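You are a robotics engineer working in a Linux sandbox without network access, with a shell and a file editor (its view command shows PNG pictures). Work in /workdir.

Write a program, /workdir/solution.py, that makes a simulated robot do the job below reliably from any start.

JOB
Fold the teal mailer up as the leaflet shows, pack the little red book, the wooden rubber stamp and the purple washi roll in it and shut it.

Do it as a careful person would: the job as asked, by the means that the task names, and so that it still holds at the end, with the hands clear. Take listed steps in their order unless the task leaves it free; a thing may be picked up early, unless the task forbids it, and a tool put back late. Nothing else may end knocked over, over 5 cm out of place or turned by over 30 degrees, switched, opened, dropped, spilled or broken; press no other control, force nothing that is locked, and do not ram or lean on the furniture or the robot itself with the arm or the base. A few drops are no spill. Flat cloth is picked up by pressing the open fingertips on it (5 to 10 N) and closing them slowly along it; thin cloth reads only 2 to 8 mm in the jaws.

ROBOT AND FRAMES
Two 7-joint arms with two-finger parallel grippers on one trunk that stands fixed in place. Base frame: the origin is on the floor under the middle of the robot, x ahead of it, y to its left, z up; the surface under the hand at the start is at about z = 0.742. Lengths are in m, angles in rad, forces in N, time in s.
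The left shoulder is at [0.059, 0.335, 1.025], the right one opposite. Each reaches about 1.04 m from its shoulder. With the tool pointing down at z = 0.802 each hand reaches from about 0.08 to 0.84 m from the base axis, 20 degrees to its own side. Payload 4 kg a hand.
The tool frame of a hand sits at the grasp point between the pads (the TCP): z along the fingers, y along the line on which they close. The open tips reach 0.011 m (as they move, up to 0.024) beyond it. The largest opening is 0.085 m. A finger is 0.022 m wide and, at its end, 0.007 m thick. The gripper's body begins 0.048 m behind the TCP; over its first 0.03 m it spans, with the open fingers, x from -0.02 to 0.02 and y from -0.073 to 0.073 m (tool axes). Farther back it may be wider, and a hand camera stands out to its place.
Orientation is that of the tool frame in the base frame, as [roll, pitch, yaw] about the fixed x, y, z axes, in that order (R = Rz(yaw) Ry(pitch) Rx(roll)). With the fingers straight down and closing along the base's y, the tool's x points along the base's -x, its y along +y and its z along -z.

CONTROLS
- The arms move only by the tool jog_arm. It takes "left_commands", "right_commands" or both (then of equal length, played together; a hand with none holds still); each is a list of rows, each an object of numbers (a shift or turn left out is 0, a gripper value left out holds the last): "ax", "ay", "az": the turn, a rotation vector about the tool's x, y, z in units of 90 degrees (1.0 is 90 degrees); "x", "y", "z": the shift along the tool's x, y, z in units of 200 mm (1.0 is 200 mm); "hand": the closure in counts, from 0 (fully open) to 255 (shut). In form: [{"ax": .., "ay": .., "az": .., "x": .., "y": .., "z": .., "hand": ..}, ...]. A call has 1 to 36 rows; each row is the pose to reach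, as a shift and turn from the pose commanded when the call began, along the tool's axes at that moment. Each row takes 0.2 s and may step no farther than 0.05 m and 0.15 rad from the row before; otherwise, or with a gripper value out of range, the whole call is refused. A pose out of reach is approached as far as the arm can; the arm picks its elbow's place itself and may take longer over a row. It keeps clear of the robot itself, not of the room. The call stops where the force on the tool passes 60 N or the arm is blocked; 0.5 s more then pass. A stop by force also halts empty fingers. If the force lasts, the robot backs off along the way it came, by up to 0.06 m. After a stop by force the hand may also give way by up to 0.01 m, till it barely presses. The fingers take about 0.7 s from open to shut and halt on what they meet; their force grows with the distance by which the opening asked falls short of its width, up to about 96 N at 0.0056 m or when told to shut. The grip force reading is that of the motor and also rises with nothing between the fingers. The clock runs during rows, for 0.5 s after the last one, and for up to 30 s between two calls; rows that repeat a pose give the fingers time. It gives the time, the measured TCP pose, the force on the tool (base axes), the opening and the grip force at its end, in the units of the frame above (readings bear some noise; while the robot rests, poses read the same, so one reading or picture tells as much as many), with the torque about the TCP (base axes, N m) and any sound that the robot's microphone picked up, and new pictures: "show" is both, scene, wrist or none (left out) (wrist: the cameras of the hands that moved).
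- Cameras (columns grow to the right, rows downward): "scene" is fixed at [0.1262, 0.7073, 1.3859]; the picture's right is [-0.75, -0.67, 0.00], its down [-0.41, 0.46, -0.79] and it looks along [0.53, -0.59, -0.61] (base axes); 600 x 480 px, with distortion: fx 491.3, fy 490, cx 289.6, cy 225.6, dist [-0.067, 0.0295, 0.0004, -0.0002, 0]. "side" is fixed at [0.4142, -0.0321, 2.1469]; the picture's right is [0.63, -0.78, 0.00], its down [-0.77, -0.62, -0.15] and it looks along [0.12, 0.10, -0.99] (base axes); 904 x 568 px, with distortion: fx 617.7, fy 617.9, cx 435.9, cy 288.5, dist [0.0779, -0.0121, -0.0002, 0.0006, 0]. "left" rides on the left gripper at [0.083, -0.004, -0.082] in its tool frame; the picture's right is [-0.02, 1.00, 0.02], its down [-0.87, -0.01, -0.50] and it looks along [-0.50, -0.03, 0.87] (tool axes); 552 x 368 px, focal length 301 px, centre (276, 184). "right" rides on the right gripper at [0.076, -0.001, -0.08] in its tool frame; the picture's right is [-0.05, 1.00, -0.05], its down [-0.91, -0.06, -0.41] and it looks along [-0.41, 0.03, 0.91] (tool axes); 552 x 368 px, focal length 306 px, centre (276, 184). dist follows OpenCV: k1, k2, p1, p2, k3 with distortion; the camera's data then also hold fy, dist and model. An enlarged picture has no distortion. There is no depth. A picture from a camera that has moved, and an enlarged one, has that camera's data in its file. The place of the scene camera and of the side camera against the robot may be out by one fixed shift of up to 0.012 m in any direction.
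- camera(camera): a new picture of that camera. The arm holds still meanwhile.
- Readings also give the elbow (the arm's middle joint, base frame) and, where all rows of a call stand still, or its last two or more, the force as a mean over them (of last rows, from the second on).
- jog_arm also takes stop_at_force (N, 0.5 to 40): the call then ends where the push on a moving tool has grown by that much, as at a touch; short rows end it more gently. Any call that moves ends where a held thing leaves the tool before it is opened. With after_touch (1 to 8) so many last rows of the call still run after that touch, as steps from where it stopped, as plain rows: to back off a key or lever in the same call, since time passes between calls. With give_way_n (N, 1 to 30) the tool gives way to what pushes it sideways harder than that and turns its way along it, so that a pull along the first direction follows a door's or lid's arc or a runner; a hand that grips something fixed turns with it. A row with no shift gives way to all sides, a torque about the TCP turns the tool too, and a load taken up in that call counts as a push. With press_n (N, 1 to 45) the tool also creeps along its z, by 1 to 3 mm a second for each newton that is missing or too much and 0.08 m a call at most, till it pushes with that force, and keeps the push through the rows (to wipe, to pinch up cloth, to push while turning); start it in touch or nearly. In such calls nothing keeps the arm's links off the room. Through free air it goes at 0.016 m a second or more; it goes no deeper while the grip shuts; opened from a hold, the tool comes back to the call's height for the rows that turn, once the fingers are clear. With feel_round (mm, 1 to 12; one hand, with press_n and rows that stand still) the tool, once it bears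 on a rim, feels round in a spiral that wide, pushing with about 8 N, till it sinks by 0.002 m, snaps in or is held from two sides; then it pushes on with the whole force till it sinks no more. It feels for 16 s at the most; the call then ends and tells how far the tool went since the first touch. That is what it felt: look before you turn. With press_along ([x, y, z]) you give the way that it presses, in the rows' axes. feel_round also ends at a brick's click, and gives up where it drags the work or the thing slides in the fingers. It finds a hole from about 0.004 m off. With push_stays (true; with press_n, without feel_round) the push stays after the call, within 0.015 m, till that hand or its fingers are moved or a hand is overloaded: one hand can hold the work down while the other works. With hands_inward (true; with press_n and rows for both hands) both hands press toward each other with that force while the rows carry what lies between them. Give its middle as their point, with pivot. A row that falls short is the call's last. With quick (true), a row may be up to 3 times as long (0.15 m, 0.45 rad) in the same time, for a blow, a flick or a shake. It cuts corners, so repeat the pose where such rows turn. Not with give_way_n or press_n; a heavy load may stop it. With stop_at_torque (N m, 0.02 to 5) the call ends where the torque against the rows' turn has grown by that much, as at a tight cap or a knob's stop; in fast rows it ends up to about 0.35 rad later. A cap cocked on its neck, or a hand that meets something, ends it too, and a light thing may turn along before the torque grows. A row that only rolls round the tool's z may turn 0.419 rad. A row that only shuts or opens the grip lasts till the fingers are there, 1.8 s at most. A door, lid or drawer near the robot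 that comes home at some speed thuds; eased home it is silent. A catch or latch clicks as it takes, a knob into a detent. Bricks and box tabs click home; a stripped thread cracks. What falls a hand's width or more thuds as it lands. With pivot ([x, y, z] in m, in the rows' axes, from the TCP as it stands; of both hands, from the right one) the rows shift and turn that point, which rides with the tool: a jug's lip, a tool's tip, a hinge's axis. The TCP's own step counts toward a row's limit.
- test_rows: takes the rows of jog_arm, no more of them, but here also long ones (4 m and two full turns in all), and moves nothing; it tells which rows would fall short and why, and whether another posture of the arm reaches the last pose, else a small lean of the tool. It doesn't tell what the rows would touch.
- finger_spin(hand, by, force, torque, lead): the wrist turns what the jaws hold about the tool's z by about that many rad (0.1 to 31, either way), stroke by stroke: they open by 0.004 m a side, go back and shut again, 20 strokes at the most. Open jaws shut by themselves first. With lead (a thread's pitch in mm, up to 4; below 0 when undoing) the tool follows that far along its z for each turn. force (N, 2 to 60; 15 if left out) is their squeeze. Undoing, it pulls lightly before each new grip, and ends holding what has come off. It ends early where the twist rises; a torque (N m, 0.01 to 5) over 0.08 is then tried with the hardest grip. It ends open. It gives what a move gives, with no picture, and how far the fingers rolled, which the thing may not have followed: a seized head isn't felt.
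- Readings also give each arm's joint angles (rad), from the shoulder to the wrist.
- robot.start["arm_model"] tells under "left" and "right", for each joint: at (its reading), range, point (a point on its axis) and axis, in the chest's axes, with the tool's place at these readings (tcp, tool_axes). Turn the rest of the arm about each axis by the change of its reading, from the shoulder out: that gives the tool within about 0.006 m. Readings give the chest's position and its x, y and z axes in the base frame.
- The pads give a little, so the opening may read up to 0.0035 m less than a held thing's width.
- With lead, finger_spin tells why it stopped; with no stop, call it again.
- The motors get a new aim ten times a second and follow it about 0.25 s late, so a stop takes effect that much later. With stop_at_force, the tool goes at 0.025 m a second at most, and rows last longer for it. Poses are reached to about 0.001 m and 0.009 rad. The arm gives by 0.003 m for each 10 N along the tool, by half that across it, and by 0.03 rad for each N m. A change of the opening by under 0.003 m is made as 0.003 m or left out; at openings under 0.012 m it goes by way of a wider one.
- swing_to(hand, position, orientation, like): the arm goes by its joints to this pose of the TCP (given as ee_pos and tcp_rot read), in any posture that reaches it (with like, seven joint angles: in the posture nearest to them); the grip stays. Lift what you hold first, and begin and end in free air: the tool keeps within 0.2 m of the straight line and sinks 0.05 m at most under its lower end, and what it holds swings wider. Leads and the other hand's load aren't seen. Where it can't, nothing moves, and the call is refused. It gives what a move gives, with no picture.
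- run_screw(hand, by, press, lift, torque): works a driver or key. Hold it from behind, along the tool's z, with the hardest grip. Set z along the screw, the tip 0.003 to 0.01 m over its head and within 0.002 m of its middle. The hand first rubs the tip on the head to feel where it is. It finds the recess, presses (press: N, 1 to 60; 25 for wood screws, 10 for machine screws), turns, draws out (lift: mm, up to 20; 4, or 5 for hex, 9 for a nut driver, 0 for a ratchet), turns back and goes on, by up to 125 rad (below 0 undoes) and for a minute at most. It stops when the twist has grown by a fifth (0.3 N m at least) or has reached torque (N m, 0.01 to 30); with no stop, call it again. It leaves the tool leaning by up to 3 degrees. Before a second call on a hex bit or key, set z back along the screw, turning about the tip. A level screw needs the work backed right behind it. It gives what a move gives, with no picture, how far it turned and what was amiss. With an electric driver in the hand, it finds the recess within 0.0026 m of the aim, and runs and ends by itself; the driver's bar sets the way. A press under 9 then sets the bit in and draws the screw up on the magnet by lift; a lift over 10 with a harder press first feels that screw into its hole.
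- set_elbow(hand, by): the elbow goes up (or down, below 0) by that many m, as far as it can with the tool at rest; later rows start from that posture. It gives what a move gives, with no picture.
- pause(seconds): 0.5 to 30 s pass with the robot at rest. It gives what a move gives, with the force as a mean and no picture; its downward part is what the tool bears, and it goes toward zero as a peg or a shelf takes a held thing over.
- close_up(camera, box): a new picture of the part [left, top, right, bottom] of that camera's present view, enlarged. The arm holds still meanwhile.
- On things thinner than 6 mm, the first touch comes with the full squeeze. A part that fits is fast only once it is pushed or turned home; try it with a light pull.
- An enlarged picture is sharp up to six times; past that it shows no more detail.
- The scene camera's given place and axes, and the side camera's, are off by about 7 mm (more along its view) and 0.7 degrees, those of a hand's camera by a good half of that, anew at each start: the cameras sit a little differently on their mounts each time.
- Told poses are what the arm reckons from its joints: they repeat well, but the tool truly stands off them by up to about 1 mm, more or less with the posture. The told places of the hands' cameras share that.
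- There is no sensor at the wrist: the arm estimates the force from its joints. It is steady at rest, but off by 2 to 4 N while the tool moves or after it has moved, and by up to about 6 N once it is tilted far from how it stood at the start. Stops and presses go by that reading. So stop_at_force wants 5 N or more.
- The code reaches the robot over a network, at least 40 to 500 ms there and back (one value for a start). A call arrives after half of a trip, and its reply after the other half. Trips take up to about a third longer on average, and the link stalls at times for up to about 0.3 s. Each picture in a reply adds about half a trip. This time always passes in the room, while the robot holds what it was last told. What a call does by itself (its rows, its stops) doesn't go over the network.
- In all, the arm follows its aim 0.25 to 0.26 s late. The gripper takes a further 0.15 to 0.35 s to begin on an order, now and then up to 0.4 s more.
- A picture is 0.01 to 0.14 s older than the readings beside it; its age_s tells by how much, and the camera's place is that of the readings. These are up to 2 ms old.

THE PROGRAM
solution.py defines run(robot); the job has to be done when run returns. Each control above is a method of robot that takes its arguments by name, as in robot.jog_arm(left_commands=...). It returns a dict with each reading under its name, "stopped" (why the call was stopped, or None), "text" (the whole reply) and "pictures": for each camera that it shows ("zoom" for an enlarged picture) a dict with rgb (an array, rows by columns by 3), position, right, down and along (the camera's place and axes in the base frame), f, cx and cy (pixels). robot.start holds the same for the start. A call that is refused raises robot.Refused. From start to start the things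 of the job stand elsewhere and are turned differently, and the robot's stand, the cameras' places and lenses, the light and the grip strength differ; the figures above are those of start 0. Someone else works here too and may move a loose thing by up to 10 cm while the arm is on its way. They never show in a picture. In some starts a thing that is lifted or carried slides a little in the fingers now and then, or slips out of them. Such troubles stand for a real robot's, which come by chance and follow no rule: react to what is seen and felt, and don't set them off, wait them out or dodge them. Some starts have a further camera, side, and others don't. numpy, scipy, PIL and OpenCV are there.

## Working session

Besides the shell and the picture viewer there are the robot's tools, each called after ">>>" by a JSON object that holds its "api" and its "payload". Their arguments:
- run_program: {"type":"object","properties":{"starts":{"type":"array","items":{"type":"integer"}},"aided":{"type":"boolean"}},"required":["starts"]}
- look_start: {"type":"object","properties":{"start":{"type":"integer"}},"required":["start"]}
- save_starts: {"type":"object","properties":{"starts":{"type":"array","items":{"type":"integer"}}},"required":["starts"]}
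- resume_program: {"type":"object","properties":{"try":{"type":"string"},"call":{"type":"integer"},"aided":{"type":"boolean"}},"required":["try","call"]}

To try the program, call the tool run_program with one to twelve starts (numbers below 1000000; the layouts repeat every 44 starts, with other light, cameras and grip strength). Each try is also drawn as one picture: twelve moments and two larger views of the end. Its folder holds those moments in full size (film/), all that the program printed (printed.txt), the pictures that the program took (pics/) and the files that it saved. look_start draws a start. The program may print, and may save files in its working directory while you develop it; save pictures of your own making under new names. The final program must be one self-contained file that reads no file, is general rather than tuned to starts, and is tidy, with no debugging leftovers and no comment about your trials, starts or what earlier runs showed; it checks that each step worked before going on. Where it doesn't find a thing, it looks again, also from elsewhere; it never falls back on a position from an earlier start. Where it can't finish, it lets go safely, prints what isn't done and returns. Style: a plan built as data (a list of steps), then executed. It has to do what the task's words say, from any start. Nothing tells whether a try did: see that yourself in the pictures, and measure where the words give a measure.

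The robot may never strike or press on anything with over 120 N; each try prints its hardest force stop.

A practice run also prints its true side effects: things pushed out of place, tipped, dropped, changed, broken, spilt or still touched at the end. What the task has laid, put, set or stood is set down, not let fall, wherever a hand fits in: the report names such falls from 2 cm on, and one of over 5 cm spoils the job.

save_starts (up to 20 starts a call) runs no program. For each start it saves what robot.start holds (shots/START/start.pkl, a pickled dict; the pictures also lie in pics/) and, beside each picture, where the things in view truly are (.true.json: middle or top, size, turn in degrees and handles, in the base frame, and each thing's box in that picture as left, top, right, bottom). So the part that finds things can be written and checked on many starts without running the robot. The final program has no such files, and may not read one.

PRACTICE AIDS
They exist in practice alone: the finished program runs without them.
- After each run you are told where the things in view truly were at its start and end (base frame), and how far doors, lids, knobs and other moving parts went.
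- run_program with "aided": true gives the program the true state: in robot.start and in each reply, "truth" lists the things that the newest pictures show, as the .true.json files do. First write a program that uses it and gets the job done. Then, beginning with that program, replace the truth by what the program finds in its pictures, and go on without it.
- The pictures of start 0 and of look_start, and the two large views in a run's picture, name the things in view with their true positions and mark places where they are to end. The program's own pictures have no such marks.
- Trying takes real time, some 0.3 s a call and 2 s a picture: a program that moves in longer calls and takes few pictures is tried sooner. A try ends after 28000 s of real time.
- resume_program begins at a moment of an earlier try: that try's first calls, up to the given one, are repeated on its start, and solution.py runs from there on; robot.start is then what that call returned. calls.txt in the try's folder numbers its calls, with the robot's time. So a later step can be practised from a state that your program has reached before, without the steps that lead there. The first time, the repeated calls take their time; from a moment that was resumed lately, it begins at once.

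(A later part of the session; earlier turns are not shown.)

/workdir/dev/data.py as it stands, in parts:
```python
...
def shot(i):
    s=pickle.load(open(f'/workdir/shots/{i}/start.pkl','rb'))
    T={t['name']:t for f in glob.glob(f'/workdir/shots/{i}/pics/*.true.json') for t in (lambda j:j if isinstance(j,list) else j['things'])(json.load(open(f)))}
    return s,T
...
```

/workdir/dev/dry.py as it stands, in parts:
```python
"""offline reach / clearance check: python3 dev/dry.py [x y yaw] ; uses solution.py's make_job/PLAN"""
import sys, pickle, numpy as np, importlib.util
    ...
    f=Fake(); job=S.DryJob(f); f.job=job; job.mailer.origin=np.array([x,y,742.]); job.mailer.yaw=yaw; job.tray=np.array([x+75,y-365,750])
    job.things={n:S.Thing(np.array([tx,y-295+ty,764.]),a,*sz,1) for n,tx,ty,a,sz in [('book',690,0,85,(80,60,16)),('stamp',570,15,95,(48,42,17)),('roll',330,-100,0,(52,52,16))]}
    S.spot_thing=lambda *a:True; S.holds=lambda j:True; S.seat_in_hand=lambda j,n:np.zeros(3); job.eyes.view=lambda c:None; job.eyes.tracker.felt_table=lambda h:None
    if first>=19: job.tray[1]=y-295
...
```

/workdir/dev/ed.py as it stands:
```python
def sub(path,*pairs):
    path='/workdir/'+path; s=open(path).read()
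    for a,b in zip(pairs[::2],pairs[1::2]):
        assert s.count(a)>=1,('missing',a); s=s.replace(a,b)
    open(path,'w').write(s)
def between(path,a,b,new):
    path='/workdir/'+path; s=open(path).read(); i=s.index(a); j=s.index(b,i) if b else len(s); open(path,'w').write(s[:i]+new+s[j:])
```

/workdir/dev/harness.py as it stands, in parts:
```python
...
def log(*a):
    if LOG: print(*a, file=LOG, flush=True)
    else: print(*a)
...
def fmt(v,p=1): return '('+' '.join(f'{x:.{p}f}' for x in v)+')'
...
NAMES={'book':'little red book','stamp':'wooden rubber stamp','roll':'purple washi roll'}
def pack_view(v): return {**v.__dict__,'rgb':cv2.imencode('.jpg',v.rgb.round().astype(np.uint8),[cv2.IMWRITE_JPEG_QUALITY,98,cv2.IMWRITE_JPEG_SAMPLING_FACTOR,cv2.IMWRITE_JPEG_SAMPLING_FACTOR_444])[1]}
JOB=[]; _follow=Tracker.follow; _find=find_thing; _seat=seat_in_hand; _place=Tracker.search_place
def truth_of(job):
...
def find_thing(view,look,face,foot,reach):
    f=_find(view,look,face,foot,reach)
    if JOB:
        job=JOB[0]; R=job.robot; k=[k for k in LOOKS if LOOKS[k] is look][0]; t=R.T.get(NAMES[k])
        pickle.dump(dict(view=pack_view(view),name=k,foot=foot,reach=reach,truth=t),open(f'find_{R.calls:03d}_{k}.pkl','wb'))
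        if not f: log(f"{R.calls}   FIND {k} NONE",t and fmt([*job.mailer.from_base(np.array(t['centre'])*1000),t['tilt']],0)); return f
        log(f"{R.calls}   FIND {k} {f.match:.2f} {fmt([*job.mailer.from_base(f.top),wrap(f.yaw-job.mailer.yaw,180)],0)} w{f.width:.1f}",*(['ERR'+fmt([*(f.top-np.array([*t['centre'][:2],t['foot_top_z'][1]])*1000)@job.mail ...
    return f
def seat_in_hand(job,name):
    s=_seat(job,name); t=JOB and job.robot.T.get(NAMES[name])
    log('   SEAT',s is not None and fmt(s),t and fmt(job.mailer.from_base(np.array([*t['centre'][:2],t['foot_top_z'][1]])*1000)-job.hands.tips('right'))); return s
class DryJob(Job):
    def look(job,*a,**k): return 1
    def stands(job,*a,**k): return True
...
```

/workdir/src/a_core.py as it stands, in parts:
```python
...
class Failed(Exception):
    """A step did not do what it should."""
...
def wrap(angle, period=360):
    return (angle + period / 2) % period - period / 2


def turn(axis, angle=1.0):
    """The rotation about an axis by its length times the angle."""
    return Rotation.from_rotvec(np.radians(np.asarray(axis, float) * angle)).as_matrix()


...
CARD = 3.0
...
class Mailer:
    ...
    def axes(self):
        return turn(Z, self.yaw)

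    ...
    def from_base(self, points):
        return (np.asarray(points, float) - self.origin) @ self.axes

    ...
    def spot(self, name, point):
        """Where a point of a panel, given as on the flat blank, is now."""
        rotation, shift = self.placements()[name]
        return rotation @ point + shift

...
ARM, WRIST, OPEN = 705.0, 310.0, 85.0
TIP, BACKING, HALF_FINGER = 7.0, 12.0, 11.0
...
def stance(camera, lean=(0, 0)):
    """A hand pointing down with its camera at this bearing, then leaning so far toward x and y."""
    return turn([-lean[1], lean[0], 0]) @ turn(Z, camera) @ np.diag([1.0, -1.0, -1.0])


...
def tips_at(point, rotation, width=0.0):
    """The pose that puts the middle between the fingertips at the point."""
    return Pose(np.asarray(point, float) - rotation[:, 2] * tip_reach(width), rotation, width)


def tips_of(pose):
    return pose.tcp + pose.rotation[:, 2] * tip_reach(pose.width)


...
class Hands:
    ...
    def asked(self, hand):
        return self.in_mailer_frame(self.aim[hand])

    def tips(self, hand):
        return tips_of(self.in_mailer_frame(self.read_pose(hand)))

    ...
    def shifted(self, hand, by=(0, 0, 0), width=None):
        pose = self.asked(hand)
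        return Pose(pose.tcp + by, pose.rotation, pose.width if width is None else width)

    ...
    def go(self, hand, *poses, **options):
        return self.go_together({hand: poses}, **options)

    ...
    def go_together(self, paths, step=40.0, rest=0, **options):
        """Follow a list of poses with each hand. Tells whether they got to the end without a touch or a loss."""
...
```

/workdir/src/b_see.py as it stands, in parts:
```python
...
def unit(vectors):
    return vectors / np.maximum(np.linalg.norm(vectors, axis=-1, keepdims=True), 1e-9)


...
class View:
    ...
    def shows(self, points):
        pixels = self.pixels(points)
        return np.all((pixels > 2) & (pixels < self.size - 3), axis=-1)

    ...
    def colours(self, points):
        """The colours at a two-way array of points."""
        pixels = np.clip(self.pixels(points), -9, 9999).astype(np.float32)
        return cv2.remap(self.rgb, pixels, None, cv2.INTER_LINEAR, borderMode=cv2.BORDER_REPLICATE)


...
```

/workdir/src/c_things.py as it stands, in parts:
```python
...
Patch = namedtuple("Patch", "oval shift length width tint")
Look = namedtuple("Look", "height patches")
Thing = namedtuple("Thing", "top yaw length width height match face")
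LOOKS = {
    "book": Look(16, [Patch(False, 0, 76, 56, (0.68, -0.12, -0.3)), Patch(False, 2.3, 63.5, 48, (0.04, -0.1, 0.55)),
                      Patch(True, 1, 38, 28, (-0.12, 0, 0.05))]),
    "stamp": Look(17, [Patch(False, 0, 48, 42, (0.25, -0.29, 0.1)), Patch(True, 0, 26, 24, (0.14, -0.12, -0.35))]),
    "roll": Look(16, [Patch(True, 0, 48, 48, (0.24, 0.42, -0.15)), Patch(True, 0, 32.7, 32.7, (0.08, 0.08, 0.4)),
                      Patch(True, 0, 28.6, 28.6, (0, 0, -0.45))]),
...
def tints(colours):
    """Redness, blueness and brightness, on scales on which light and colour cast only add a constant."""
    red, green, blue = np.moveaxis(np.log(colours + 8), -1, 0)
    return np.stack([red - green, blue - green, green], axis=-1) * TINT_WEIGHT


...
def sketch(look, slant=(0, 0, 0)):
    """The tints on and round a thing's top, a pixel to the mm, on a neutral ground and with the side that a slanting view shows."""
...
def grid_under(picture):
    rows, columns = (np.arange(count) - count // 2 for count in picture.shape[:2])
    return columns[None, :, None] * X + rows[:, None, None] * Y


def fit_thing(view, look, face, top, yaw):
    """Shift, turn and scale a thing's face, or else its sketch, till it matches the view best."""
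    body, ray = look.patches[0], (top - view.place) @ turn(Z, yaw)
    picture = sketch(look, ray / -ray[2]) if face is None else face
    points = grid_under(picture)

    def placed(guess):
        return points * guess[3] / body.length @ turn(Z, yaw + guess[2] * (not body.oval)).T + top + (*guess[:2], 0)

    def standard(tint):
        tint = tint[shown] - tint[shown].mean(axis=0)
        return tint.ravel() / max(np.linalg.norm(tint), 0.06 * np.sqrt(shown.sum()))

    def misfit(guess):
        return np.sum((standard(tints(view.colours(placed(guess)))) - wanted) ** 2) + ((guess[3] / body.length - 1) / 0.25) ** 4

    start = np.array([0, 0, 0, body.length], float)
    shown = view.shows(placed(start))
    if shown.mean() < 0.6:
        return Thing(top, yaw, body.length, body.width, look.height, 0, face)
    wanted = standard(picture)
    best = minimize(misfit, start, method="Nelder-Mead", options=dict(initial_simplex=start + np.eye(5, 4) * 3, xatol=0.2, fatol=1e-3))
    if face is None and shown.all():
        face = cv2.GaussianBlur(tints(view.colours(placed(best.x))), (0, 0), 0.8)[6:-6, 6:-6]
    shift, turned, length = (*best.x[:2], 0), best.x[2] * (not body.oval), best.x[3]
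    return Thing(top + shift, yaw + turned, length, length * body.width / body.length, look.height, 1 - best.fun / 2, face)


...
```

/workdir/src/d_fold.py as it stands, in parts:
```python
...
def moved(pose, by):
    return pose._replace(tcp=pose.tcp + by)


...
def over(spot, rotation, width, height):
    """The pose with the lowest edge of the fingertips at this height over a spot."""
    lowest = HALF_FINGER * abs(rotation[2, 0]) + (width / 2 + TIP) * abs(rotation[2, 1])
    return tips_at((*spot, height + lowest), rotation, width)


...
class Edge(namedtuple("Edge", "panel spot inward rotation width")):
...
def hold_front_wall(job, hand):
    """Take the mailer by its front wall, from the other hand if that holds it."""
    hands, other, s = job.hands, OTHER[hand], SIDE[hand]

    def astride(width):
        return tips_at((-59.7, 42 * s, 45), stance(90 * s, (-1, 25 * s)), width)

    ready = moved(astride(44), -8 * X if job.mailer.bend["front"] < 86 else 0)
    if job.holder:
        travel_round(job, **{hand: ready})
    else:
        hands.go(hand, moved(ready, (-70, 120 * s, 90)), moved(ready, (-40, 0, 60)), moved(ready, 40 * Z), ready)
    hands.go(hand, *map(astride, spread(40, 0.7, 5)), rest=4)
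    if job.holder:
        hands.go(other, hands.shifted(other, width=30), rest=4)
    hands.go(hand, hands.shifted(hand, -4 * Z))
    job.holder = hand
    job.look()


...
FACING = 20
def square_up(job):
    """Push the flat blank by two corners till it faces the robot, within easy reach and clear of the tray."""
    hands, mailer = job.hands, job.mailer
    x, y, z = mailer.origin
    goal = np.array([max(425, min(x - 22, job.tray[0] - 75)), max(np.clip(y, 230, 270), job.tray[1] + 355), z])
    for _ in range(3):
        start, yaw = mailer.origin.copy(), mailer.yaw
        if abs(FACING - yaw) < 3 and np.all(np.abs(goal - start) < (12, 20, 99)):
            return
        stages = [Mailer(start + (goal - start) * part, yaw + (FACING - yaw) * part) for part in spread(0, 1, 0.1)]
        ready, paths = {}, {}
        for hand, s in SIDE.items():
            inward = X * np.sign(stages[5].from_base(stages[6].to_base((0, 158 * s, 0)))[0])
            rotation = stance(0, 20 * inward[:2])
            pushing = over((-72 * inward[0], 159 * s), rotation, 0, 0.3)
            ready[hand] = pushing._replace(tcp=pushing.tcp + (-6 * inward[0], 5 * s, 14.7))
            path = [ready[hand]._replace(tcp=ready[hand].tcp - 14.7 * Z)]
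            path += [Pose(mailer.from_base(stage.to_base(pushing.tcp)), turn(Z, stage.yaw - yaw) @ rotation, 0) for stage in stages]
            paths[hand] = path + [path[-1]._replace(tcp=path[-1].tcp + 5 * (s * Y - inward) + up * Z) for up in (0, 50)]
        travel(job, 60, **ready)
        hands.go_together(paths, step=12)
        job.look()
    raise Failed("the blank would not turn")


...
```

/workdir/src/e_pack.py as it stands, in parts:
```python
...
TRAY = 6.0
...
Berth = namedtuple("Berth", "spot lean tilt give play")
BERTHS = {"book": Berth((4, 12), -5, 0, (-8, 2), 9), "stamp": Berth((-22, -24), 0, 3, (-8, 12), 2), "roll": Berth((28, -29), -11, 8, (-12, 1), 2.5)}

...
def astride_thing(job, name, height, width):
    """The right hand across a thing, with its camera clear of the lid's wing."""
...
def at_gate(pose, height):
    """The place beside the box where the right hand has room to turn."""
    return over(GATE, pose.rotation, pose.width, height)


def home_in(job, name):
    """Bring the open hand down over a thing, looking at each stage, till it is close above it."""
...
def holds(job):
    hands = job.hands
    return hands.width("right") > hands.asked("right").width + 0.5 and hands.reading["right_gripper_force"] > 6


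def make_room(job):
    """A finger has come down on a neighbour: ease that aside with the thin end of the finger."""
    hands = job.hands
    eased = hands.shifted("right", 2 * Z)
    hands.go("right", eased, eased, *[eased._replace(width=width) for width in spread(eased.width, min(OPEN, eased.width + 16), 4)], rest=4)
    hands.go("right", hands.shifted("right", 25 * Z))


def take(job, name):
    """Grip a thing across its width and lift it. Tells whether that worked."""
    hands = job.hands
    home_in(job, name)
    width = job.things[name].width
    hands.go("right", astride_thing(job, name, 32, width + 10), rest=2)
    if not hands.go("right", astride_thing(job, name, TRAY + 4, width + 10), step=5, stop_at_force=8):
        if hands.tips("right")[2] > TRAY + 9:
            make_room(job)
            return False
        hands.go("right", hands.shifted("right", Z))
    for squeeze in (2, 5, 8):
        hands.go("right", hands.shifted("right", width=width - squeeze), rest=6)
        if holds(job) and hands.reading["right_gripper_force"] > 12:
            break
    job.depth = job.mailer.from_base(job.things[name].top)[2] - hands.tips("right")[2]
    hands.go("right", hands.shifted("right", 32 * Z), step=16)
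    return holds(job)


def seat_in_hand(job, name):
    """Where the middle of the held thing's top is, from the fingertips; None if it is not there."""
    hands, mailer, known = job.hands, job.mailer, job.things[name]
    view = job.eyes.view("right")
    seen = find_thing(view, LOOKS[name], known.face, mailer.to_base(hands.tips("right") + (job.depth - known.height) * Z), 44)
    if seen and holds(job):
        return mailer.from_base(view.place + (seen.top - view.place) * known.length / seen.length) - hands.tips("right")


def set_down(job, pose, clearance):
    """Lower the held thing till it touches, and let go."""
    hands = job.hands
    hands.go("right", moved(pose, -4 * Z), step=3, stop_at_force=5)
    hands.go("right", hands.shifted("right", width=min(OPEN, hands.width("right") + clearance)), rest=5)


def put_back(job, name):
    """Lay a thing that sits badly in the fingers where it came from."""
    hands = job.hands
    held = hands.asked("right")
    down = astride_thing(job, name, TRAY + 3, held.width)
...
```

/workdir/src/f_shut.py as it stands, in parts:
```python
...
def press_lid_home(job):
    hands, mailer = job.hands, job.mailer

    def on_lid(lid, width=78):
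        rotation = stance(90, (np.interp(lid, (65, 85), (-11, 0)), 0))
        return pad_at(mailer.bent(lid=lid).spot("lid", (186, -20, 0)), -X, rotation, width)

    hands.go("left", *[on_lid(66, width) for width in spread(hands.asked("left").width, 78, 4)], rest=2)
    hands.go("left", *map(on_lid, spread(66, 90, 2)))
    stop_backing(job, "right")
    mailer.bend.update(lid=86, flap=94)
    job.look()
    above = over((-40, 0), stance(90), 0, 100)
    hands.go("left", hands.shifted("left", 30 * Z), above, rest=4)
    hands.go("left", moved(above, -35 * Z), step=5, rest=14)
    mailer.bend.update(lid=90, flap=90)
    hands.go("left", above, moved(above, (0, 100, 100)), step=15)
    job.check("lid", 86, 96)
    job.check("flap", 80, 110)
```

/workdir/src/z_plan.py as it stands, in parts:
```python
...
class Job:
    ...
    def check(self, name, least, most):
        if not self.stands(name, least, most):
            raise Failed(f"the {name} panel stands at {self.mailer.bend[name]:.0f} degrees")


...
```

```bash
cd /workdir && ls runs/032_start0 | head -30; ls runs | tail; dev/s 32 0 21 23; cat dev/s dev/at
```

```text
calls.txt
film
film.png
find_000_book.pkl
find_000_roll.pkl
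find_000_stamp.pkl
find_231_book.pkl
find_233_book.pkl
find_240_book.pkl
find_256_stamp.pkl
find_258_stamp.pkl
find_265_stamp.pkl
find_278_roll.pkl
find_280_roll.pkl
find_287_roll.pkl
log.txt
look_004.pkl
look_008.pkl
look_018.pkl
look_024.pkl
look_032.pkl
look_043.pkl
look_052.pkl
look_059.pkl
look_065.pkl
look_074.pkl
look_098.pkl
look_104.pkl
look_109.pkl
look_113.pkl
030_start17
030_start2
031_start0
031_start10
031_start2
031_start5
032_start0
032_start12
032_start2
032_start5
# 032_start0
== 21 pack the book
228 444s go_freely R(-29.8 -264.6 114.3) e(0.2 0.4 -0.7) F(-1 0 0) w30.1
229 448s home_in R(-29.5 -264.0 110.2) e(0.5 1.0 -0.7) F(0 -1 -2) w73.5
230 451s go_freely R(199.7 -363.1 110.3) e(0.7 0.2 -0.6) F(-1 -1 -1) w73.5
231   FIND book 0.84 (200 -364 22 68) w53.5 ERR(0 1 0 0 0) 
232 454s go_freely R(200.4 -364.1 39.8) e(0.5 0.2 -1.1) F(-1 -1 1) w73.5
233   FIND book 0.84 (200 -364 22 68) w53.5 ERR(0 1 0 0 -1) 
234 456s take R(200.4 -363.9 32.6) e(0.4 0.1 -0.4) F(-1 1 -1) w63.7
235 458s take R(200.1 -363.9 9.2) e(0.1 0.1 -0.8) F(-2 0 -0) w63.7
236 460s take R(199.9 -364.1 7.0) e(0.0 0.1 -0.7) F(-2 0 0) w53.9 g23
237 461s take R(200.1 -364.1 39.0) e(0.2 0.1 -0.7) F(0 0 -2) w53.9 g24
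238 467s pack R(-29.7 -264.7 42.8) e(0.3 0.4 -0.6) F(0 -1 -1) w53.9 g24
239 471s pack R(-13.9 11.9 102.7) e(1.1 -0.1 0.3) F(-1 0 -1) w53.9 g23
240   FIND book 0.77 (-14 12 118 0) w53.6 ERR(0 0 1 0 -0) 
   SEAT (0.1 -0.1 15.1) (0.0 -0.6 14.2)
241 475s pack R(3.8 12.1 22.1) e(-0.1 0.2 0.7) F(-1 0 -3) w53.9 g24
242 477s set_down R(3.7 12.5 4.6) e(-0.2 0.6 1.2) F(-1 -1 1) w53.9 g24 J(0.7 1.3 -0.8 0.8 0.9 1.3 1.9)
   ! stopped in row 6 (right hand): the force on the tool changed by as much as was asked
243 479s set_down R(3.6 12.5 5.8) e(0.0 0.0 0.0) F(-1 -1 1) w59.2
244 482s push_book_aside L(-0.3 105.3 24.8) e(-0.5 0.3 -0.1) F(0 -2 -1) w0.0
245 485s push_book_aside R(4.6 11.5 30.8) e(0.6 -1.0 0.0) F(0 -0 -1) w0.0
246 489s push_book_aside R(4.0 -7.2 12.1) e(-0.0 -0.2 0.1) F(0 0 -1) w0.0
247 490s push_book_aside L(-0.3 185.9 85.0) e(-0.5 0.8 0.1) F(-1 -2 -2) w0.0
248 492s pack R(-14.0 11.4 98.5) e(0.6 -0.7 -0.1) F(0 -1 -1) w0.0
251 LOOK(0 2 -1) 0.85 book(6 33 10 -2)
252 496s pack R(-29.0 -265.3 110.3) e(0.9 -0.4 -0.6) F(0 0 -1) w0.0
== 22 pack the stamp
253 498s go_freely R(-29.0 -265.3 110.3) e(0.9 -0.4 -0.6) F(0 0 -1) w0.0
254 501s home_in R(-28.3 -265.4 110.1) e(1.6 -0.5 -0.1) F(-1 -1 -2) w63.3
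255 504s go_freely R(120.1 -358.0 109.4) e(1.0 -0.6 -0.8) F(-1 0 -0) w63.3
256   FIND stamp 0.80 (121 -359 23 -76) w41.5 ERR(-1 0 0 -1 0) 
257 506s go_freely R(121.5 -359.1 40.0) e(0.9 -0.1 -0.5) F(-1 0 -1) w63.3
258   FIND stamp 0.76 (120 -359 23 -76) w41.8 ERR(-1 0 0 0 -0) 
259 508s take R(121.7 -359.0 31.6) e(1.3 -0.3 -0.6) F(0 -0 0) w52.5
260 510s take R(121.3 -358.2 7.9) e(1.0 0.5 -1.2) F(-1 0 0) w52.2
261 513s take R(121.5 -358.3 6.6) e(1.2 0.4 -0.8) F(-1 0 0) w42.0 g25
262 514s take R(120.9 -359.1 38.7) e(0.6 -0.4 -0.7) F(-2 1 -2) w42.0 g25
263 518s pack R(-29.5 -265.3 42.5) e(0.6 -0.4 -1.2) F(-1 0 -1) w42.0 g25
264 521s pack R(-21.6 -25.2 102.1) e(0.4 -1.3 -0.6) F(-1 1 -2) w42.0 g25
265   FIND stamp 0.55 (-22 -25 119 2) w41.4 ERR(0 -1 -1 1 -1) tilt3
   SEAT (0.6 0.6 15.6) (0.2 1.4 17.8)
266 524s pack R(-22.0 -24.6 21.3) e(0.6 -0.7 -0.4) F(-1 0 -1) w42.0 g24
267 525s set_down R(-22.1 -23.3 14.2) e(0.5 0.5 10.5) F(-2 -1 -2) w42.0 g25 J(0.6 1.2 -0.8 0.9 0.8 1.3 1.9)
   ! stopped in row 5 (right hand): the force on the tool changed by as much as was asked
268 528s set_down R(-21.6 -24.3 15.1) e(0.5 -0.9 0.1) F(-1 0 -1) w46.9
269 530s pack R(-22.4 -24.2 103.6) e(-0.4 -0.1 0.1) F(-1 0 0) w46.9
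272 LOOK(1 1 0) 0.88 stamp(-22 -26 11 0)
273 533s pack R(-30.4 -266.1 113.5) e(-0.4 -1.0 1.9) F(-2 0 -2) w46.9
== 23 pack the washi roll
274 534s go_freely R(-30.6 -265.3 113.5) e(-0.6 -0.1 1.9) F(0 -1 -1) w46.9
275 536s home_in R(-31.2 -265.2 113.9) e(-1.1 -0.1 1.7) F(-1 0 -1) w72.1
276 538s go_freely R(36.2 -360.1 115.3) e(-1.2 -0.1 3.1) F(-2 -2 -2) w72.1
277 539s go_freely R(37.8 -359.7 111.7) F(-2 0 -1) w72.1
278   FIND roll 0.82 (40 -362 22 0) w51.0 ERR(1 1 1 0 -1) 
279 541s go_freely R(39.5 -361.9 41.5) e(-0.1 0.1 -1.0) F(-1 -2 1) w72.1
280   FIND roll 0.78 (39 -362 22 0) w50.3 ERR(1 0 1 0 -2) 
281 543s take R(40.2 -362.3 34.3) e(0.8 0.2 0.1) F(0 0 0) w60.9
282 544s take R(38.8 -362.5 11.0) e(-0.6 -0.1 -0.2) F(-1 -1 0) w60.9
283 547s take R(39.7 -362.9 9.3) e(-0.1 -0.3 0.1) F(-1 -1 0) w51.1 g28
284 548s take R(40.1 -362.8 41.4) e(0.4 -0.2 0.2) F(-1 0 -2) w51.1 g27
285 551s pack R(-30.2 -264.3 48.6) e(-0.1 0.7 -0.2) F(-2 -1 -1) w51.1 g28
286 555s pack R(-13.9 -28.9 108.0) e(1.1 0.0 0.1) F(-1 0 -1) w51.1 g27
287   FIND roll 0.57 (-15 -30 121 0) w49.5 ERR(0 -1 -4 0 -3) tilt8
   SEAT (0.4 -1.0 11.6) (-1.4 -0.2 17.0)
288 557s pack R(28.0 -29.0 26.4) e(0.5 -0.0 -0.5) F(-2 -1 0) w51.1 g27
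289 559s set_down R(29.0 -28.8 20.9) e(1.5 0.1 12.1) F(0 -2 -2) w51.1 g27 J(0.7 1.2 -0.7 0.8 0.9 1.4 1.9)
   ! stopped in row 5 (right hand): the force on the tool changed by as much as was asked
290 562s set_down R(27.4 -28.9 22.0) e(-1.4 -0.2 0.1) F(-1 -2 -1) w56.0
291 564s pack R(-17.2 -28.4 109.0) e(-2.0 0.4 0.2) F(0 -1 -2) w56.0
294 LOOK(0 1 0) 0.89 roll(27 -31 18 -46)
295 568s pack R(-32.1 -264.2 117.2) e(-2.2 0.8 0.3) F(-1 -1 -2) w56.0
#!/bin/bash
# dev/s RUN START first [last] : log of these steps
d=$(ls -d /workdir/runs/$(printf %03d $1)_start$2); echo "# $d" | sed 's/.workdir.runs.//'
awk -v a=$3 -v b=${4:-$3} '/^== /{p=($2>=a && $2<=b)} p' $d/log.txt | sed 's/ z-\?0 tilt 0//; s/   LOOK moved/ LOOK/; s/\([ (]\)-0\([ )]\)/\10\2/g' | cut -c1-170
#!/usr/bin/env python3
# dev/at RUN:START:CALL[:cam,cam] ... [cols w] : pictures of the look that ended at this call -> /tmp/a.png
import sys,glob,os,re,subprocess
fs=[]; opt=[a for a in sys.argv[1:] if ':' not in a] or ['3','520']
for a in sys.argv[1:]:
    if ':' not in a: continue
    p=a.split(':'); d=f'/workdir/runs/{int(p[0]):03d}_start{p[1]}'; c=int(p[2]); cams=p[3].split(',') if len(p)>3 else None
    calls=[l for l in open(d+'/calls.txt') if re.match(r'\s*\d+',l)]
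    ispic=[('camera' in l or 'close_up' in l) for l in calls]; n=sum(ispic[:c]); k=0
    while ispic[c-1-k]: k+=1
    pics=[f for f in sorted(glob.glob(d+'/pics/*.png')) if not os.path.basename(f).startswith('000')]
    fs+=[f for f in pics[n-k:n] if not cams or any(x in os.path.basename(f) for x in cams)]
print(*[os.path.basename(f) for f in fs]); subprocess.run(['/workdir/dev/mont.py',*opt,*fs])
```

```bash
cd /workdir && dev/at 32:0:240 32:0:265 32:0:287 32:0:251:right 32:0:272:right 32:0:294:right 3 520
```

```text
280_right.png 307_right.png 330_right.png 292_right.png 314_right.png 337_right.png
```

View /tmp/a.png

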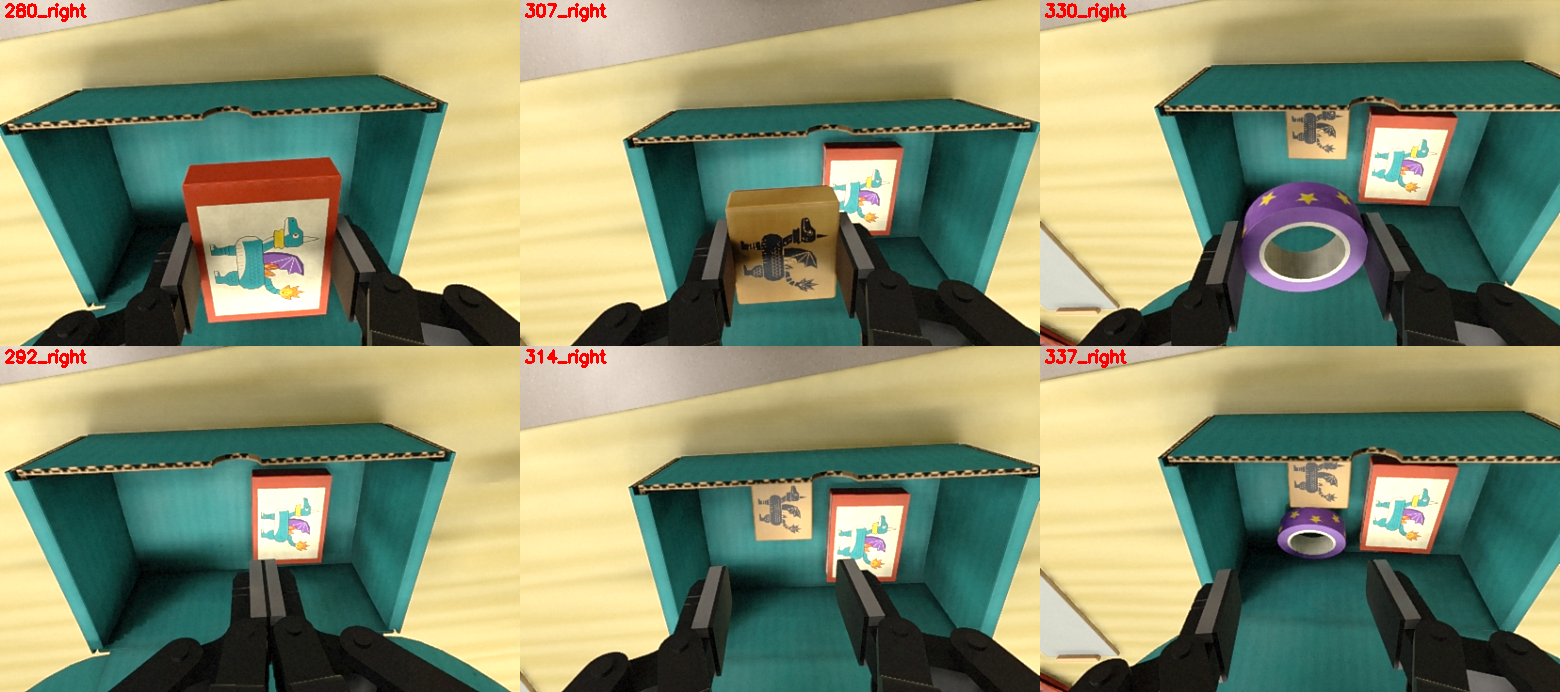

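```bash
cd /workdir && dev/at 32:0:256 32:0:258 2 560; ls runs/032_start12/find*; cat dev/trays.py; OMP_NUM_THREADS=1 python3 - <<'E'
import sys; sys.path.insert(0,'dev'); from data import *
for i in range(20):
    s,T=shot(i); tr=[t for n,t in T.items() if 'tray' in n or 'board' in n or 'mat' in n.split()]
    print(i,[ (k,np.int32(np.array(T[n]['centre'][:2])*1000).tolist(),T[n]['yaw'],np.round(np.array(T[n]['size'])*1000).astype(int).tolist()) for k,n in NAMES.items() if n in T],[(np.round(np.array(t['size'])*1000).astype(int).tolist(),t['yaw']) for t in tr])
E
```

```text
297_right.png 299_right.png
runs/032_start12/find_000_book.pkl
runs/032_start12/find_000_roll.pkl
runs/032_start12/find_000_stamp.pkl
runs/032_start12/find_254_book.pkl
runs/032_start12/find_256_book.pkl
runs/032_start12/find_262_book.pkl
runs/032_start12/find_264_book.pkl
runs/032_start12/find_270_book.pkl
runs/032_start12/find_272_book.pkl
runs/032_start12/find_278_book.pkl
runs/032_start12/find_280_book.pkl
runs/032_start12/find_286_book.pkl
runs/032_start12/find_288_book.pkl
import pickle,numpy as np,cv2,json,glob
out=[]
for i in range(20):
    s=pickle.load(open(f'shots/{i}/start.pkl','rb')); p=s['pictures']['right']
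    T={t['name']:t for f in glob.glob(f'shots/{i}/pics/*.true.json') for t in (lambda j:j if isinstance(j,list) else j['things'])(json.load(open(f)))}
    c=np.mean([T[n]['centre'] for n in ("little red book", "wooden rubber stamp", "purple washi roll")],axis=0)
    im=cv2.resize(p['rgb'],(330,220),interpolation=cv2.INTER_AREA)[...,::-1].copy(); cv2.putText(im,str(i),(4,16),0,.6,(0,0,255),2); out.append(im)
    print(i,[ (np.round(np.array(T[n]['centre'][:2])*1000).astype(int).tolist(),int(T[n]['yaw'])) for n in ("little red book", "wooden rubber stamp", "purple washi roll")],[(k,t['centre'][:2],t['size'],t['yaw']) for k,t in T.items() if 'board' in k])
    if i<3: print([k for k in T if 'mailer' not in k])
cv2.imwrite('/tmp/a.png',np.vstack([np.hstack(out[r*5:r*5+5]) for r in range(4)]))
0 [('book', [691, -164], -112.0, [74, 54, 15]), ('stamp', [609, -157], -76.0, [48, 42, 17]), ('roll', [526, -159], 110.0, [52, 52, 15])] []
1 [('book', [622, -112], -27.0, [72, 53, 15]), ('stamp', [436, -136], -70.0, [48, 42, 17]), ('roll', [531, -139], -78.0, [45, 45, 17])] [([123, 289, 14], -84.0)]
2 [('book', [657, -78], -87.0, [71, 52, 15]), ('stamp', [580, -57], -4.0, [48, 42, 17]), ('roll', [468, -72], 87.0, [51, 51, 17])] [([125, 298, 13], -87.0)]
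3 [('book', [570, -97], -175.0, [78, 57, 15]), ('stamp', [481, -113], 85.0, [48, 42, 17]), ('roll', [397, -117], 18.0, [51, 51, 17])] [([128, 260, 13], -88.0)]
4 [('book', [529, -239], 22.0, [79, 58, 15]), ('stamp', [439, -234], 65.0, [48, 42, 17]), ('roll', [370, -235], -155.0, [52, 52, 16])] [([131, 286, 14], -92.0)]
5 [('book', [528, -170], 85.0, [80, 59, 15]), ('stamp', [442, -129], 106.0, [48, 42, 17]), ('roll', [344, -139], 135.0, [45, 45, 16])] [([120, 265, 14], -93.0)]
6 [('book', [645, -223], 87.0, [76, 56, 16]), ('stamp', [557, -210], 165.0, [48, 42, 17]), ('roll', [483, -219], -2.0, [51, 51, 17])] [([124, 270, 14], -94.0)]
7 [('book', [519, -209], 142.0, [76, 56, 17]), ('stamp', [430, -226], 111.0, [48, 42, 17]), ('roll', [345, -231], -171.0, [48, 48, 16])] [([132, 291, 15], -94.0)]
8 [('book', [635, -159], -172.0, [80, 59, 15]), ('stamp', [552, -196], -78.0, [48, 42, 17]), ('roll', [479, -192], -158.0, [52, 52, 15])] [([127, 261, 13], -87.0)]
9 [('book', [546, -142], -148.0, [81, 59, 16]), ('stamp', [436, -144], 117.0, [48, 42, 17]), ('roll', [368, -183], -52.0, [50, 50, 15])] [([128, 297, 14], -85.0)]
10 [('book', [617, -69], 22.0, [75, 55, 15]), ('stamp', [540, -74], -66.0, [48, 42, 17]), ('roll', [430, -46], -7.0, [45, 45, 17])] [([128, 288, 14], -89.0)]
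11 [('book', [542, -220], -13.0, [81, 59, 17]), ('stamp', [461, -191], -37.0, [48, 42, 17]), ('roll', [369, -200], -20.0, [49, 49, 16])] [([118, 303, 14], -88.0)]
12 [('book', [536, -200], -96.0, [82, 60, 16]), ('stamp', [470, -193], 90.0, [48, 42, 17]), ('roll', [409, -179], -54.0, [45, 45, 15])] [([134, 269, 14], -97.0)]
13 [('book', [613, -203], 12.0, [72, 53, 16]), ('stamp', [537, -206], 94.0, [48, 42, 17]), ('roll', [471, -174], 130.0, [52, 52, 15])] [([127, 259, 14], -91.0)]
14 [('book', [587, -233], -137.0, [76, 56, 17]), ('stamp', [430, -217], -148.0, [48, 42, 17]), ('roll', [500, -249], -170.0, [49, 49, 17])] [([126, 277, 15], -87.0)]
15 [('book', [491, -195], -137.0, [75, 55, 15]), ('stamp', [404, -219], 100.0, [48, 42, 17]), ('roll', [323, -184], -97.0, [49, 49, 15])] [([130, 274, 15], -89.0)]
16 [('book', [649, -167], -172.0, [74, 54, 16]), ('stamp', [567, -193], 50.0, [48, 42, 17]), ('roll', [487, -179], -75.0, [47, 47, 17])] [([116, 267, 13], -80.0)]
17 [('book', [489, -152], -51.0, [77, 56, 16]), ('stamp', [403, -179], 101.0, [48, 42, 17]), ('roll', [338, -152], 165.0, [45, 45, 17])] [([129, 272, 14], -88.0)]
18 [('book', [661, -212], -91.0, [79, 58, 16]), ('stamp', [589, -181], 118.0, [48, 42, 17]), ('roll', [515, -177], -175.0, [47, 47, 15])] [([132, 265, 15], -94.0)]
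19 [('book', [518, -193], 11.0, [75, 55, 16]), ('stamp', [434, -196], -85.0, [48, 42, 17]), ('roll', [362, -186], -4.0, [52, 52, 15])] [([118, 279, 14], -93.0)]
```

View /tmp/a.png

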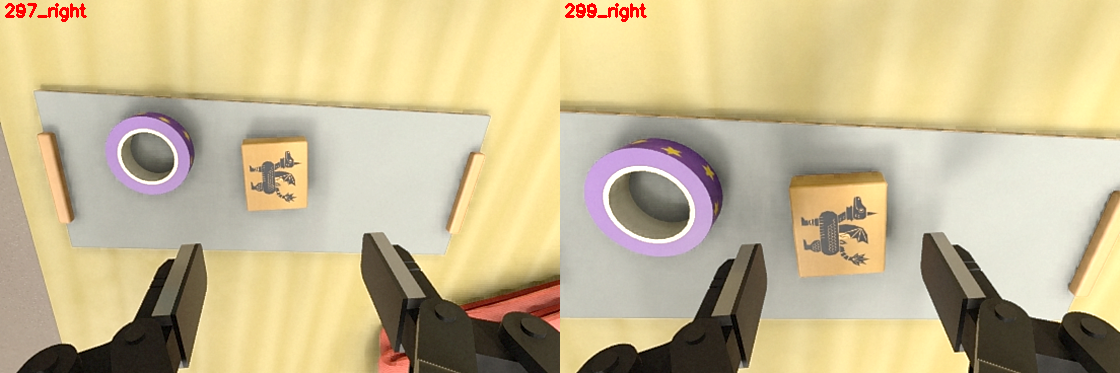

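```bash
cd /workdir && cat dev/ed.py && cp -r src /tmp/src_033 && python3 - <<'E'
import sys; sys.path.insert(0,'dev'); from ed import *
sub('src/c_things.py',
 '''"stamp": Look(17, [Patch(False, 0, 48, 42, (0.25, -0.29, 0.1)), Patch(True, 0, 26, 24, (0.14, -0.12, -0.35))]),''',
 '''"stamp": Look(17, [Patch(False, 0, 42, 48, (0.25, -0.29, 0.1)), Patch(True, 0, 24, 26, (0.14, -0.12, -0.35))]),''',
 '''def fit_thing(view, look, face, top, yaw):''',
 '''def face_of(view, look, top, yaw, length):
    """The tints on a thing's top as a view shows them, brought to the size of its sketch."""
    points = grid_under(sketch(look)) * length / look.patches[0].length @ turn(Z, yaw).T + top
    if view.shows(points).all():
        return cv2.GaussianBlur(tints(view.colours(points)), (0, 0), 0.8)[6:-6, 6:-6]


def fit_thing(view, look, face, top, yaw):''',
 '''    if face is None and shown.all():
        face = cv2.GaussianBlur(tints(view.colours(placed(best.x))), (0, 0), 0.8)[6:-6, 6:-6]
    shift, turned, length = (*best.x[:2], 0), best.x[2] * (not body.oval), best.x[3]
    return Thing(top + shift, yaw + turned, length, length * body.width / body.length, look.height, 1 - best.fun / 2, face)
''','''    top, yaw, length = top + (*best.x[:2], 0), yaw + best.x[2] * (not body.oval), best.x[3]
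    face = face_of(view, look, top, yaw, length) if face is None else face
    return Thing(top, yaw, length, length * body.width / body.length, 1 - best.fun / 2, face)
''',
 'return Thing(top, yaw, body.length, body.width, look.height, 0, face)','return Thing(top, yaw, body.length, body.width, 0, face)',
 '"top yaw length width height match face"','"top yaw length width match face"')
between('src/e_pack.py','def take(job, name):',None,'''def take(job, name):
    """Grip a thing across its width and lift it. Gives the hand's view of the grip, or None if it missed."""
    hands = job.hands
    home_in(job, name)
    width = job.things[name].width
    hands.go("right", astride_thing(job, name, 32, width + 10), rest=2)
    if not hands.go("right", astride_thing(job, name, TRAY + 4, width + 10), step=5, stop_at_force=8):
        if hands.tips("right")[2] > TRAY + 9:
            return make_room(job)
        hands.go("right", hands.shifted("right", Z))
    for squeeze in (2, 5, 8):
        hands.go("right", hands.shifted("right", width=width - squeeze), rest=6)
        if holds(job) and hands.reading["right_gripper_force"] > 12:
            break
    grip = job.eyes.view("right")
    hands.go("right", hands.shifted("right", 32 * Z), step=16)
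    return grip if holds(job) else None


def slid_in_hand(job, name, grip):
    """How far the held thing has slid away from the camera since it was gripped; None if it is not there."""
    thing, look, view = job.things[name], LOOKS[name], job.eyes.view("right")
    view.place, view.axes = grip.place, grip.axes
    seen = match_thing(view, look, face_of(grip, look, thing.top, thing.yaw, thing.length), thing.top, 30)
    if seen.match > 0.55 and holds(job):
        shift = view.place + (seen.top - view.place) * thing.length / seen.length - thing.top
        return shift @ unit(view.axes[1] * (1, 1, 0))


def set_down(job, pose, clearance):
    """Lower the held thing till it touches, and let go."""
    hands = job.hands
    hands.go("right", moved(pose, -3 * Z), step=3, stop_at_force=7)
    hands.go("right", hands.shifted("right", width=min(OPEN, hands.width("right") + clearance)), rest=5)


def put_back(job, name):
    """Lay a thing that sits badly in the fingers where it came from."""
    hands = job.hands
    held = hands.asked("right")
    down = astride_thing(job, name, TRAY + 3, held.width)
    hands.go("right", at_gate(held, 100), at_gate(down, 50), moved(down, 40 * Z), moved(down, 25 * Z), step=25)
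    if holds(job):
        set_down(job, down, 10)
    hands.go("right", hands.shifted("right", 50 * Z))


def pack(job, name):
    hands, berth = job.hands, BERTHS[name]
    for _ in range(5):
        grip = take(job, name)
        if not grip:
            continue
        held = hands.asked("right")
        down = over(berth.spot, turn(X, -berth.tilt) @ stance(180, (berth.lean, 0)), held.width, CARD + 3)
        above = moved(down, (min(0, -15 - berth.spot[0]), 0, 95))
        if not (hands.go("right", at_gate(held, 42), at_gate(down, 42), step=25) and holds(job)):
            continue
        hands.go("right", moved(above, -180 * Y), above, step=25)
        slid, width = slid_in_hand(job, name, grip), hands.width("right")
        if slid is None or abs(slid + np.clip(-slid, *berth.give)) > berth.play:
            put_back(job, name)
            continue
        down = moved(down, np.clip(-slid, *berth.give) * X)
        hands.go("right", moved(down, 78 * Z), moved(down, 20 * Z), step=25)
        set_down(job, down, 5)
        if name == "book":
            push_book_aside(job, tips_of(down)[0] + slid, width)
        above = above._replace(width=hands.asked("right").width)
        hands.go("right", hands.shifted("right", 60 * Z), above, step=25)
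        job.look()
        hands.go("right", at_gate(above, 110))
        return
    raise Failed(f"the {name} could not be carried to the box")


def push_book_aside(job, x, width):
    """The open hand fits only in the middle of the box, so the book is slid to the left wall."""
    hands, rotation, x = job.hands, stance(180, (-5, 0)), np.clip(x, -4, 6)
    stop = tips_at((0, 105, 25), stance(12, (0, 54)))
    hands.go("left", moved(stop, (0, 60, 90)), moved(stop, 30 * Y), stop)
    behind = over((x, BERTHS["book"].spot[1] - width / 2 - BACKING - 3), rotation, 0, CARD + 8)
    ahead = over((x, 75 - width - TIP), rotation, 0, CARD + 8)
    hands.go("right", hands.shifted("right", 25 * Z), hands.shifted("right", 30 * Z), hands.shifted("right", 30 * Z, 0), rest=5)
    hands.go("right", moved(behind, 18 * Z), behind, ahead, moved(ahead, -8 * Y), step=8)
    hands.go("left", moved(stop, (0, 80, 60)))
''')
sub('src/e_pack.py','''"stamp": Berth((-22, -24), 0, 3, (-8, 12), 2), "roll": Berth((28, -29), -11, 8, (-12, 1), 2.5)}''','''"stamp": Berth((-26, -27), 0, 7, (-4, 16), 2), "roll": Berth((26, -29), -11, 8, (-10, 3), 3)}''')
sub('src/d_fold.py','''        hands.go_together(paths, step=12)
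        job.look()
''','''        hands.go_together(paths, step=12)
        mailer.origin, mailer.yaw = goal.copy(), FACING
        job.look(slid=10)
''','''ready = moved(astride(44), -8 * X if job.mailer.bend["front"] < 86 else 0)''','''ready = moved(astride(44), -5 * X)''')
sub('src/f_shut.py','''job.check("flap", 80, 110)''','''job.check("flap", 72, 115)''')
sub('dev/harness.py','_seat=seat_in_hand','_seat=slid_in_hand')
between('dev/harness.py','def seat_in_hand(job,name):','class DryJob','''def slid_in_hand(job,name,grip):
    global match_thing
    m=match_thing; got=[]
    def spy(*a): got.append((m(*a),a[0])); return got[0][0]
    match_thing=spy; s=_seat(job,name,grip); match_thing=m; t=JOB and job.robot.T.get(NAMES[name])
    pickle.dump(dict(grip=pack_view(grip),view=pack_view(got[0][1]),thing=tuple(job.things[name])),open(f'seat_{job.robot.calls:03d}_{name}.pkl','wb'))
    log(f'   SEAT {got[0][0].match:.2f} scale {got[0][0].length/job.things[name].length:.3f}',s is not None and f'{s:.1f}',t and fmt(job.mailer.from_base(np.array(t['centre'])*1000)-job.hands.tips('right'))); return s
''')
sub('dev/harness.py',"wrap(f.yaw-t['yaw'],180)*(k!='roll'),f.width-t['size'][1]*1000]","wrap(f.yaw-t['yaw']+90*(k=='stamp'),180)*(k!='roll'),f.width-t['size'][k!='stamp']*1000]")
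sub('dev/dry.py',"a,*sz,1)","a,*sz[:2],1,None)","('stamp',570,15,95,(48,42,17))","('stamp',570,15,5,(42,48,17))","S.seat_in_hand=lambda j,n:np.zeros(3); job.eyes.view=lambda c:None","S.slid_in_hand=lambda j,n,g:float(__import__('os').environ.get('SLID',0)); job.eyes.view=lambda c:1")
E
grep -n "LOST" -B3 -A3 runs/032_start*/log.txt | cut -c1-200 | head -50; dev/b2; OMP_NUM_THREADS=1 python3 dev/dry.py 470 240 20 21 23
```

```text
def sub(path,*pairs):
    path='/workdir/'+path; s=open(path).read()
    for a,b in zip(pairs[::2],pairs[1::2]):
        assert s.count(a)>=1,('missing',a); s=s.replace(a,b)
    open(path,'w').write(s)
def between(path,a,b,new):
    path='/workdir/'+path; s=open(path).read(); i=s.index(a); j=s.index(b,i) if b else len(s); open(path,'w').write(s[:i]+new+s[j:])
runs/032_start0/log.txt-17-== 4 turn the blank to face the robot
runs/032_start0/log.txt-18-14 25s go_freely L(77.7 164.2 18.9) e(-0.4 0.2 0.1) F(-1 0 1) w0.0 R(-78.2 -164.2 18.2) e(-0.1 -0.2 -0.6) F(-0 -0 -0) w0.0
runs/032_start0/log.txt-19-15 30s square_up L(27.1 235.6 54.1) e(-0.1 -0.2 0.0) F(-0 -0 1) w0.0 R(-55.2 -115.5 54.5) e(0.2 0.1 0.5) F(0 0 -1) w0.0
runs/032_start0/log.txt:20:   LOST
runs/032_start0/log.txt-21-18   LOOK moved(-14 47 12) 0.97
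runs/032_start0/log.txt-22-== 5 raise the front wall
runs/032_start0/log.txt-23-19 36s go_freely L(37.2 12.3 15.7) e(-0.8 0.3 -0.1) F(-1 0 0) w0.0 R(-117.5 -30.2 18.1) e(0.2 -0.2 0.4) F(-2 1 -2) w44.8
--
runs/032_start12/log.txt-16-== 4 turn the blank to face the robot
runs/032_start12/log.txt-17-13 23s go_freely L(77.6 164.6 18.4) e(-0.4 0.5 -0.4) F(-1 2 -0) w0.0 R(78.6 -164.0 18.4) e(0.6 0.1 -0.4) F(-2 1 1) w0.0
runs/032_start12/log.txt-18-14 27s square_up L(56.0 178.7 54.0) e(0.4 0.2 -0.1) F(1 -0 -2) w0.0 R(-34.1 -136.5 53.8) e(-0.7 0.4 -0.3) F(0 0 1) w0.0
runs/032_start12/log.txt:19:   LOST
runs/032_start12/log.txt-20-17   LOOK moved(-63 37 -16) 1.00 zerr-0.6
runs/032_start12/log.txt-21-== 5 raise the front wall
runs/032_start12/log.txt-22-18 32s go_freely L(38.2 11.6 15.1) e(0.2 -0.4 -0.7) F(1 0 -3) w0.0 R(-117.5 -29.9 18.4) e(0.2 -0.0 0.6) F(-3 -2 -0) w45.1
--
runs/032_start12/log.txt-80-91 148s lift_by_edge L(195.7 90.2 3.9) e(5.3 2.4 1.9) F(10 4 1) w45.1 g4 rF(-3 -2 20)
runs/032_start12/log.txt-81-92 149s lift_by_edge L(193.7 89.7 4.1) e(6.1 2.9 2.2) F(10 4 1) w45.1 g5 rF(-3 -2 20)
runs/032_start12/log.txt-82-93 155s lift_by_edge L(176.8 96.6 120.7) e(-0.4 0.0 -0.6) F(3 -0 -3) w44.3 rF(-3 -2 20)
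runs/032_start12/log.txt:83:   LOST
runs/032_start12/log.txt-84-96   LOOK moved(-18 -6 0) 0.97 back=13
runs/032_start12/log.txt-85-97 164s raise_back L(16.3 103.2 160.9) e(0.1 -0.4 0.2) F(1 -0 0) w44.3 rF(-2 -2 20)
runs/032_start12/log.txt-86-98 166s raise_back L(16.3 103.2 160.9) e(0.1 -0.4 0.2) F(1 -0 0) w44.3 rF(-2 -1 20)
--
runs/032_start2/log.txt-18-== 4 turn the blank to face the robot
runs/032_start2/log.txt-19-15 38s go_freely L(-78.7 164.2 18.4) e(-0.7 0.1 -0.4) F(-3 -1 0) w0.0 R(77.7 -164.1 18.7) e(-0.3 0.1 -0.0) F(0 -1 1) w0.0
runs/032_start2/log.txt-20-16 45s square_up L(-51.2 125.4 54.4) e(-0.1 -0.6 0.3) F(-2 -1 -0) w0.0 R(-31.3 -232.7 54.8) e(0.2 0.3 0.7) F(0 1 -0) w0.0
runs/032_start2/log.txt:21:   LOST
runs/032_start2/log.txt-22-19   LOOK moved(-40 -45 -22) 0.97 zerr-0.7
runs/032_start2/log.txt-23-== 5 raise the front wall
runs/032_start2/log.txt-24-20 51s go_freely L(37.1 11.8 16.0) e(-0.9 -0.1 0.1) F(-3 -2 -0) w0.0 R(-117.5 -30.1 18.0) e(0.1 -0.1 0.2) F(1 2 -1) w45.2
--
runs/032_start5/log.txt-17-== 4 turn the blank to face the robot
runs/032_start5/log.txt-18-14 23s go_freely L(77.9 163.1 18.1) e(-0.2 -0.9 -0.7) F(0 0 2) w0.0 R(-77.8 -163.7 18.5) e(0.3 0.3 -0.3) F(0 -1 2) w0.0
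runs/032_start5/log.txt-19-15 30s square_up L(-4.0 157.7 54.2) e(-1.1 -0.2 0.1) F(1 -0 -0) w0.0 R(81.9 -188.4 54.2) e(0.3 -0.0 0.1) F(-0 -1 -0) w0.0
runs/032_start5/log.txt:20:   LOST
runs/032_start5/log.txt-21-18   LOOK moved(33 -9 39) 0.97 zerr-0.3
runs/032_start5/log.txt-22-== 5 raise the front wall
runs/032_start5/log.txt-23-19 35s go_freely L(37.3 11.8 15.8) e(-0.7 -0.2 -0.1) F(-2 0 2) w0.0 R(-117.2 -30.2 18.2) e(0.5 -0.2 0.4) F(-2 2 2) w45.4
21 pack the book
  t=397.3 r n= 8 floor:0(pad1@7)
  t=399.4 r n= 6 floor:1(pad1@0)
  t=402.1 l n= 9 HANDS (27, 'pad1/knuckle1') left front ear:3(pad1@8) left outer:0(pad1@8)
22 pack the stamp
  t=434.8 r n= 8 floor:0(pad1@7)
  t=436.9 r n= 6 floor:1(pad1@0)
23 pack the washi roll
  t=451.5 r n= 5 LIMIT (0.19, 'rj4') short 0
  t=453.8 r n= 7 LIMIT (0.19, 'rj4') short 0
  t=466.1 r n= 8 floor:0(pad1@7)
  t=468.2 r n= 6 floor:1(pad1@0)
time 472.3999999999999
```

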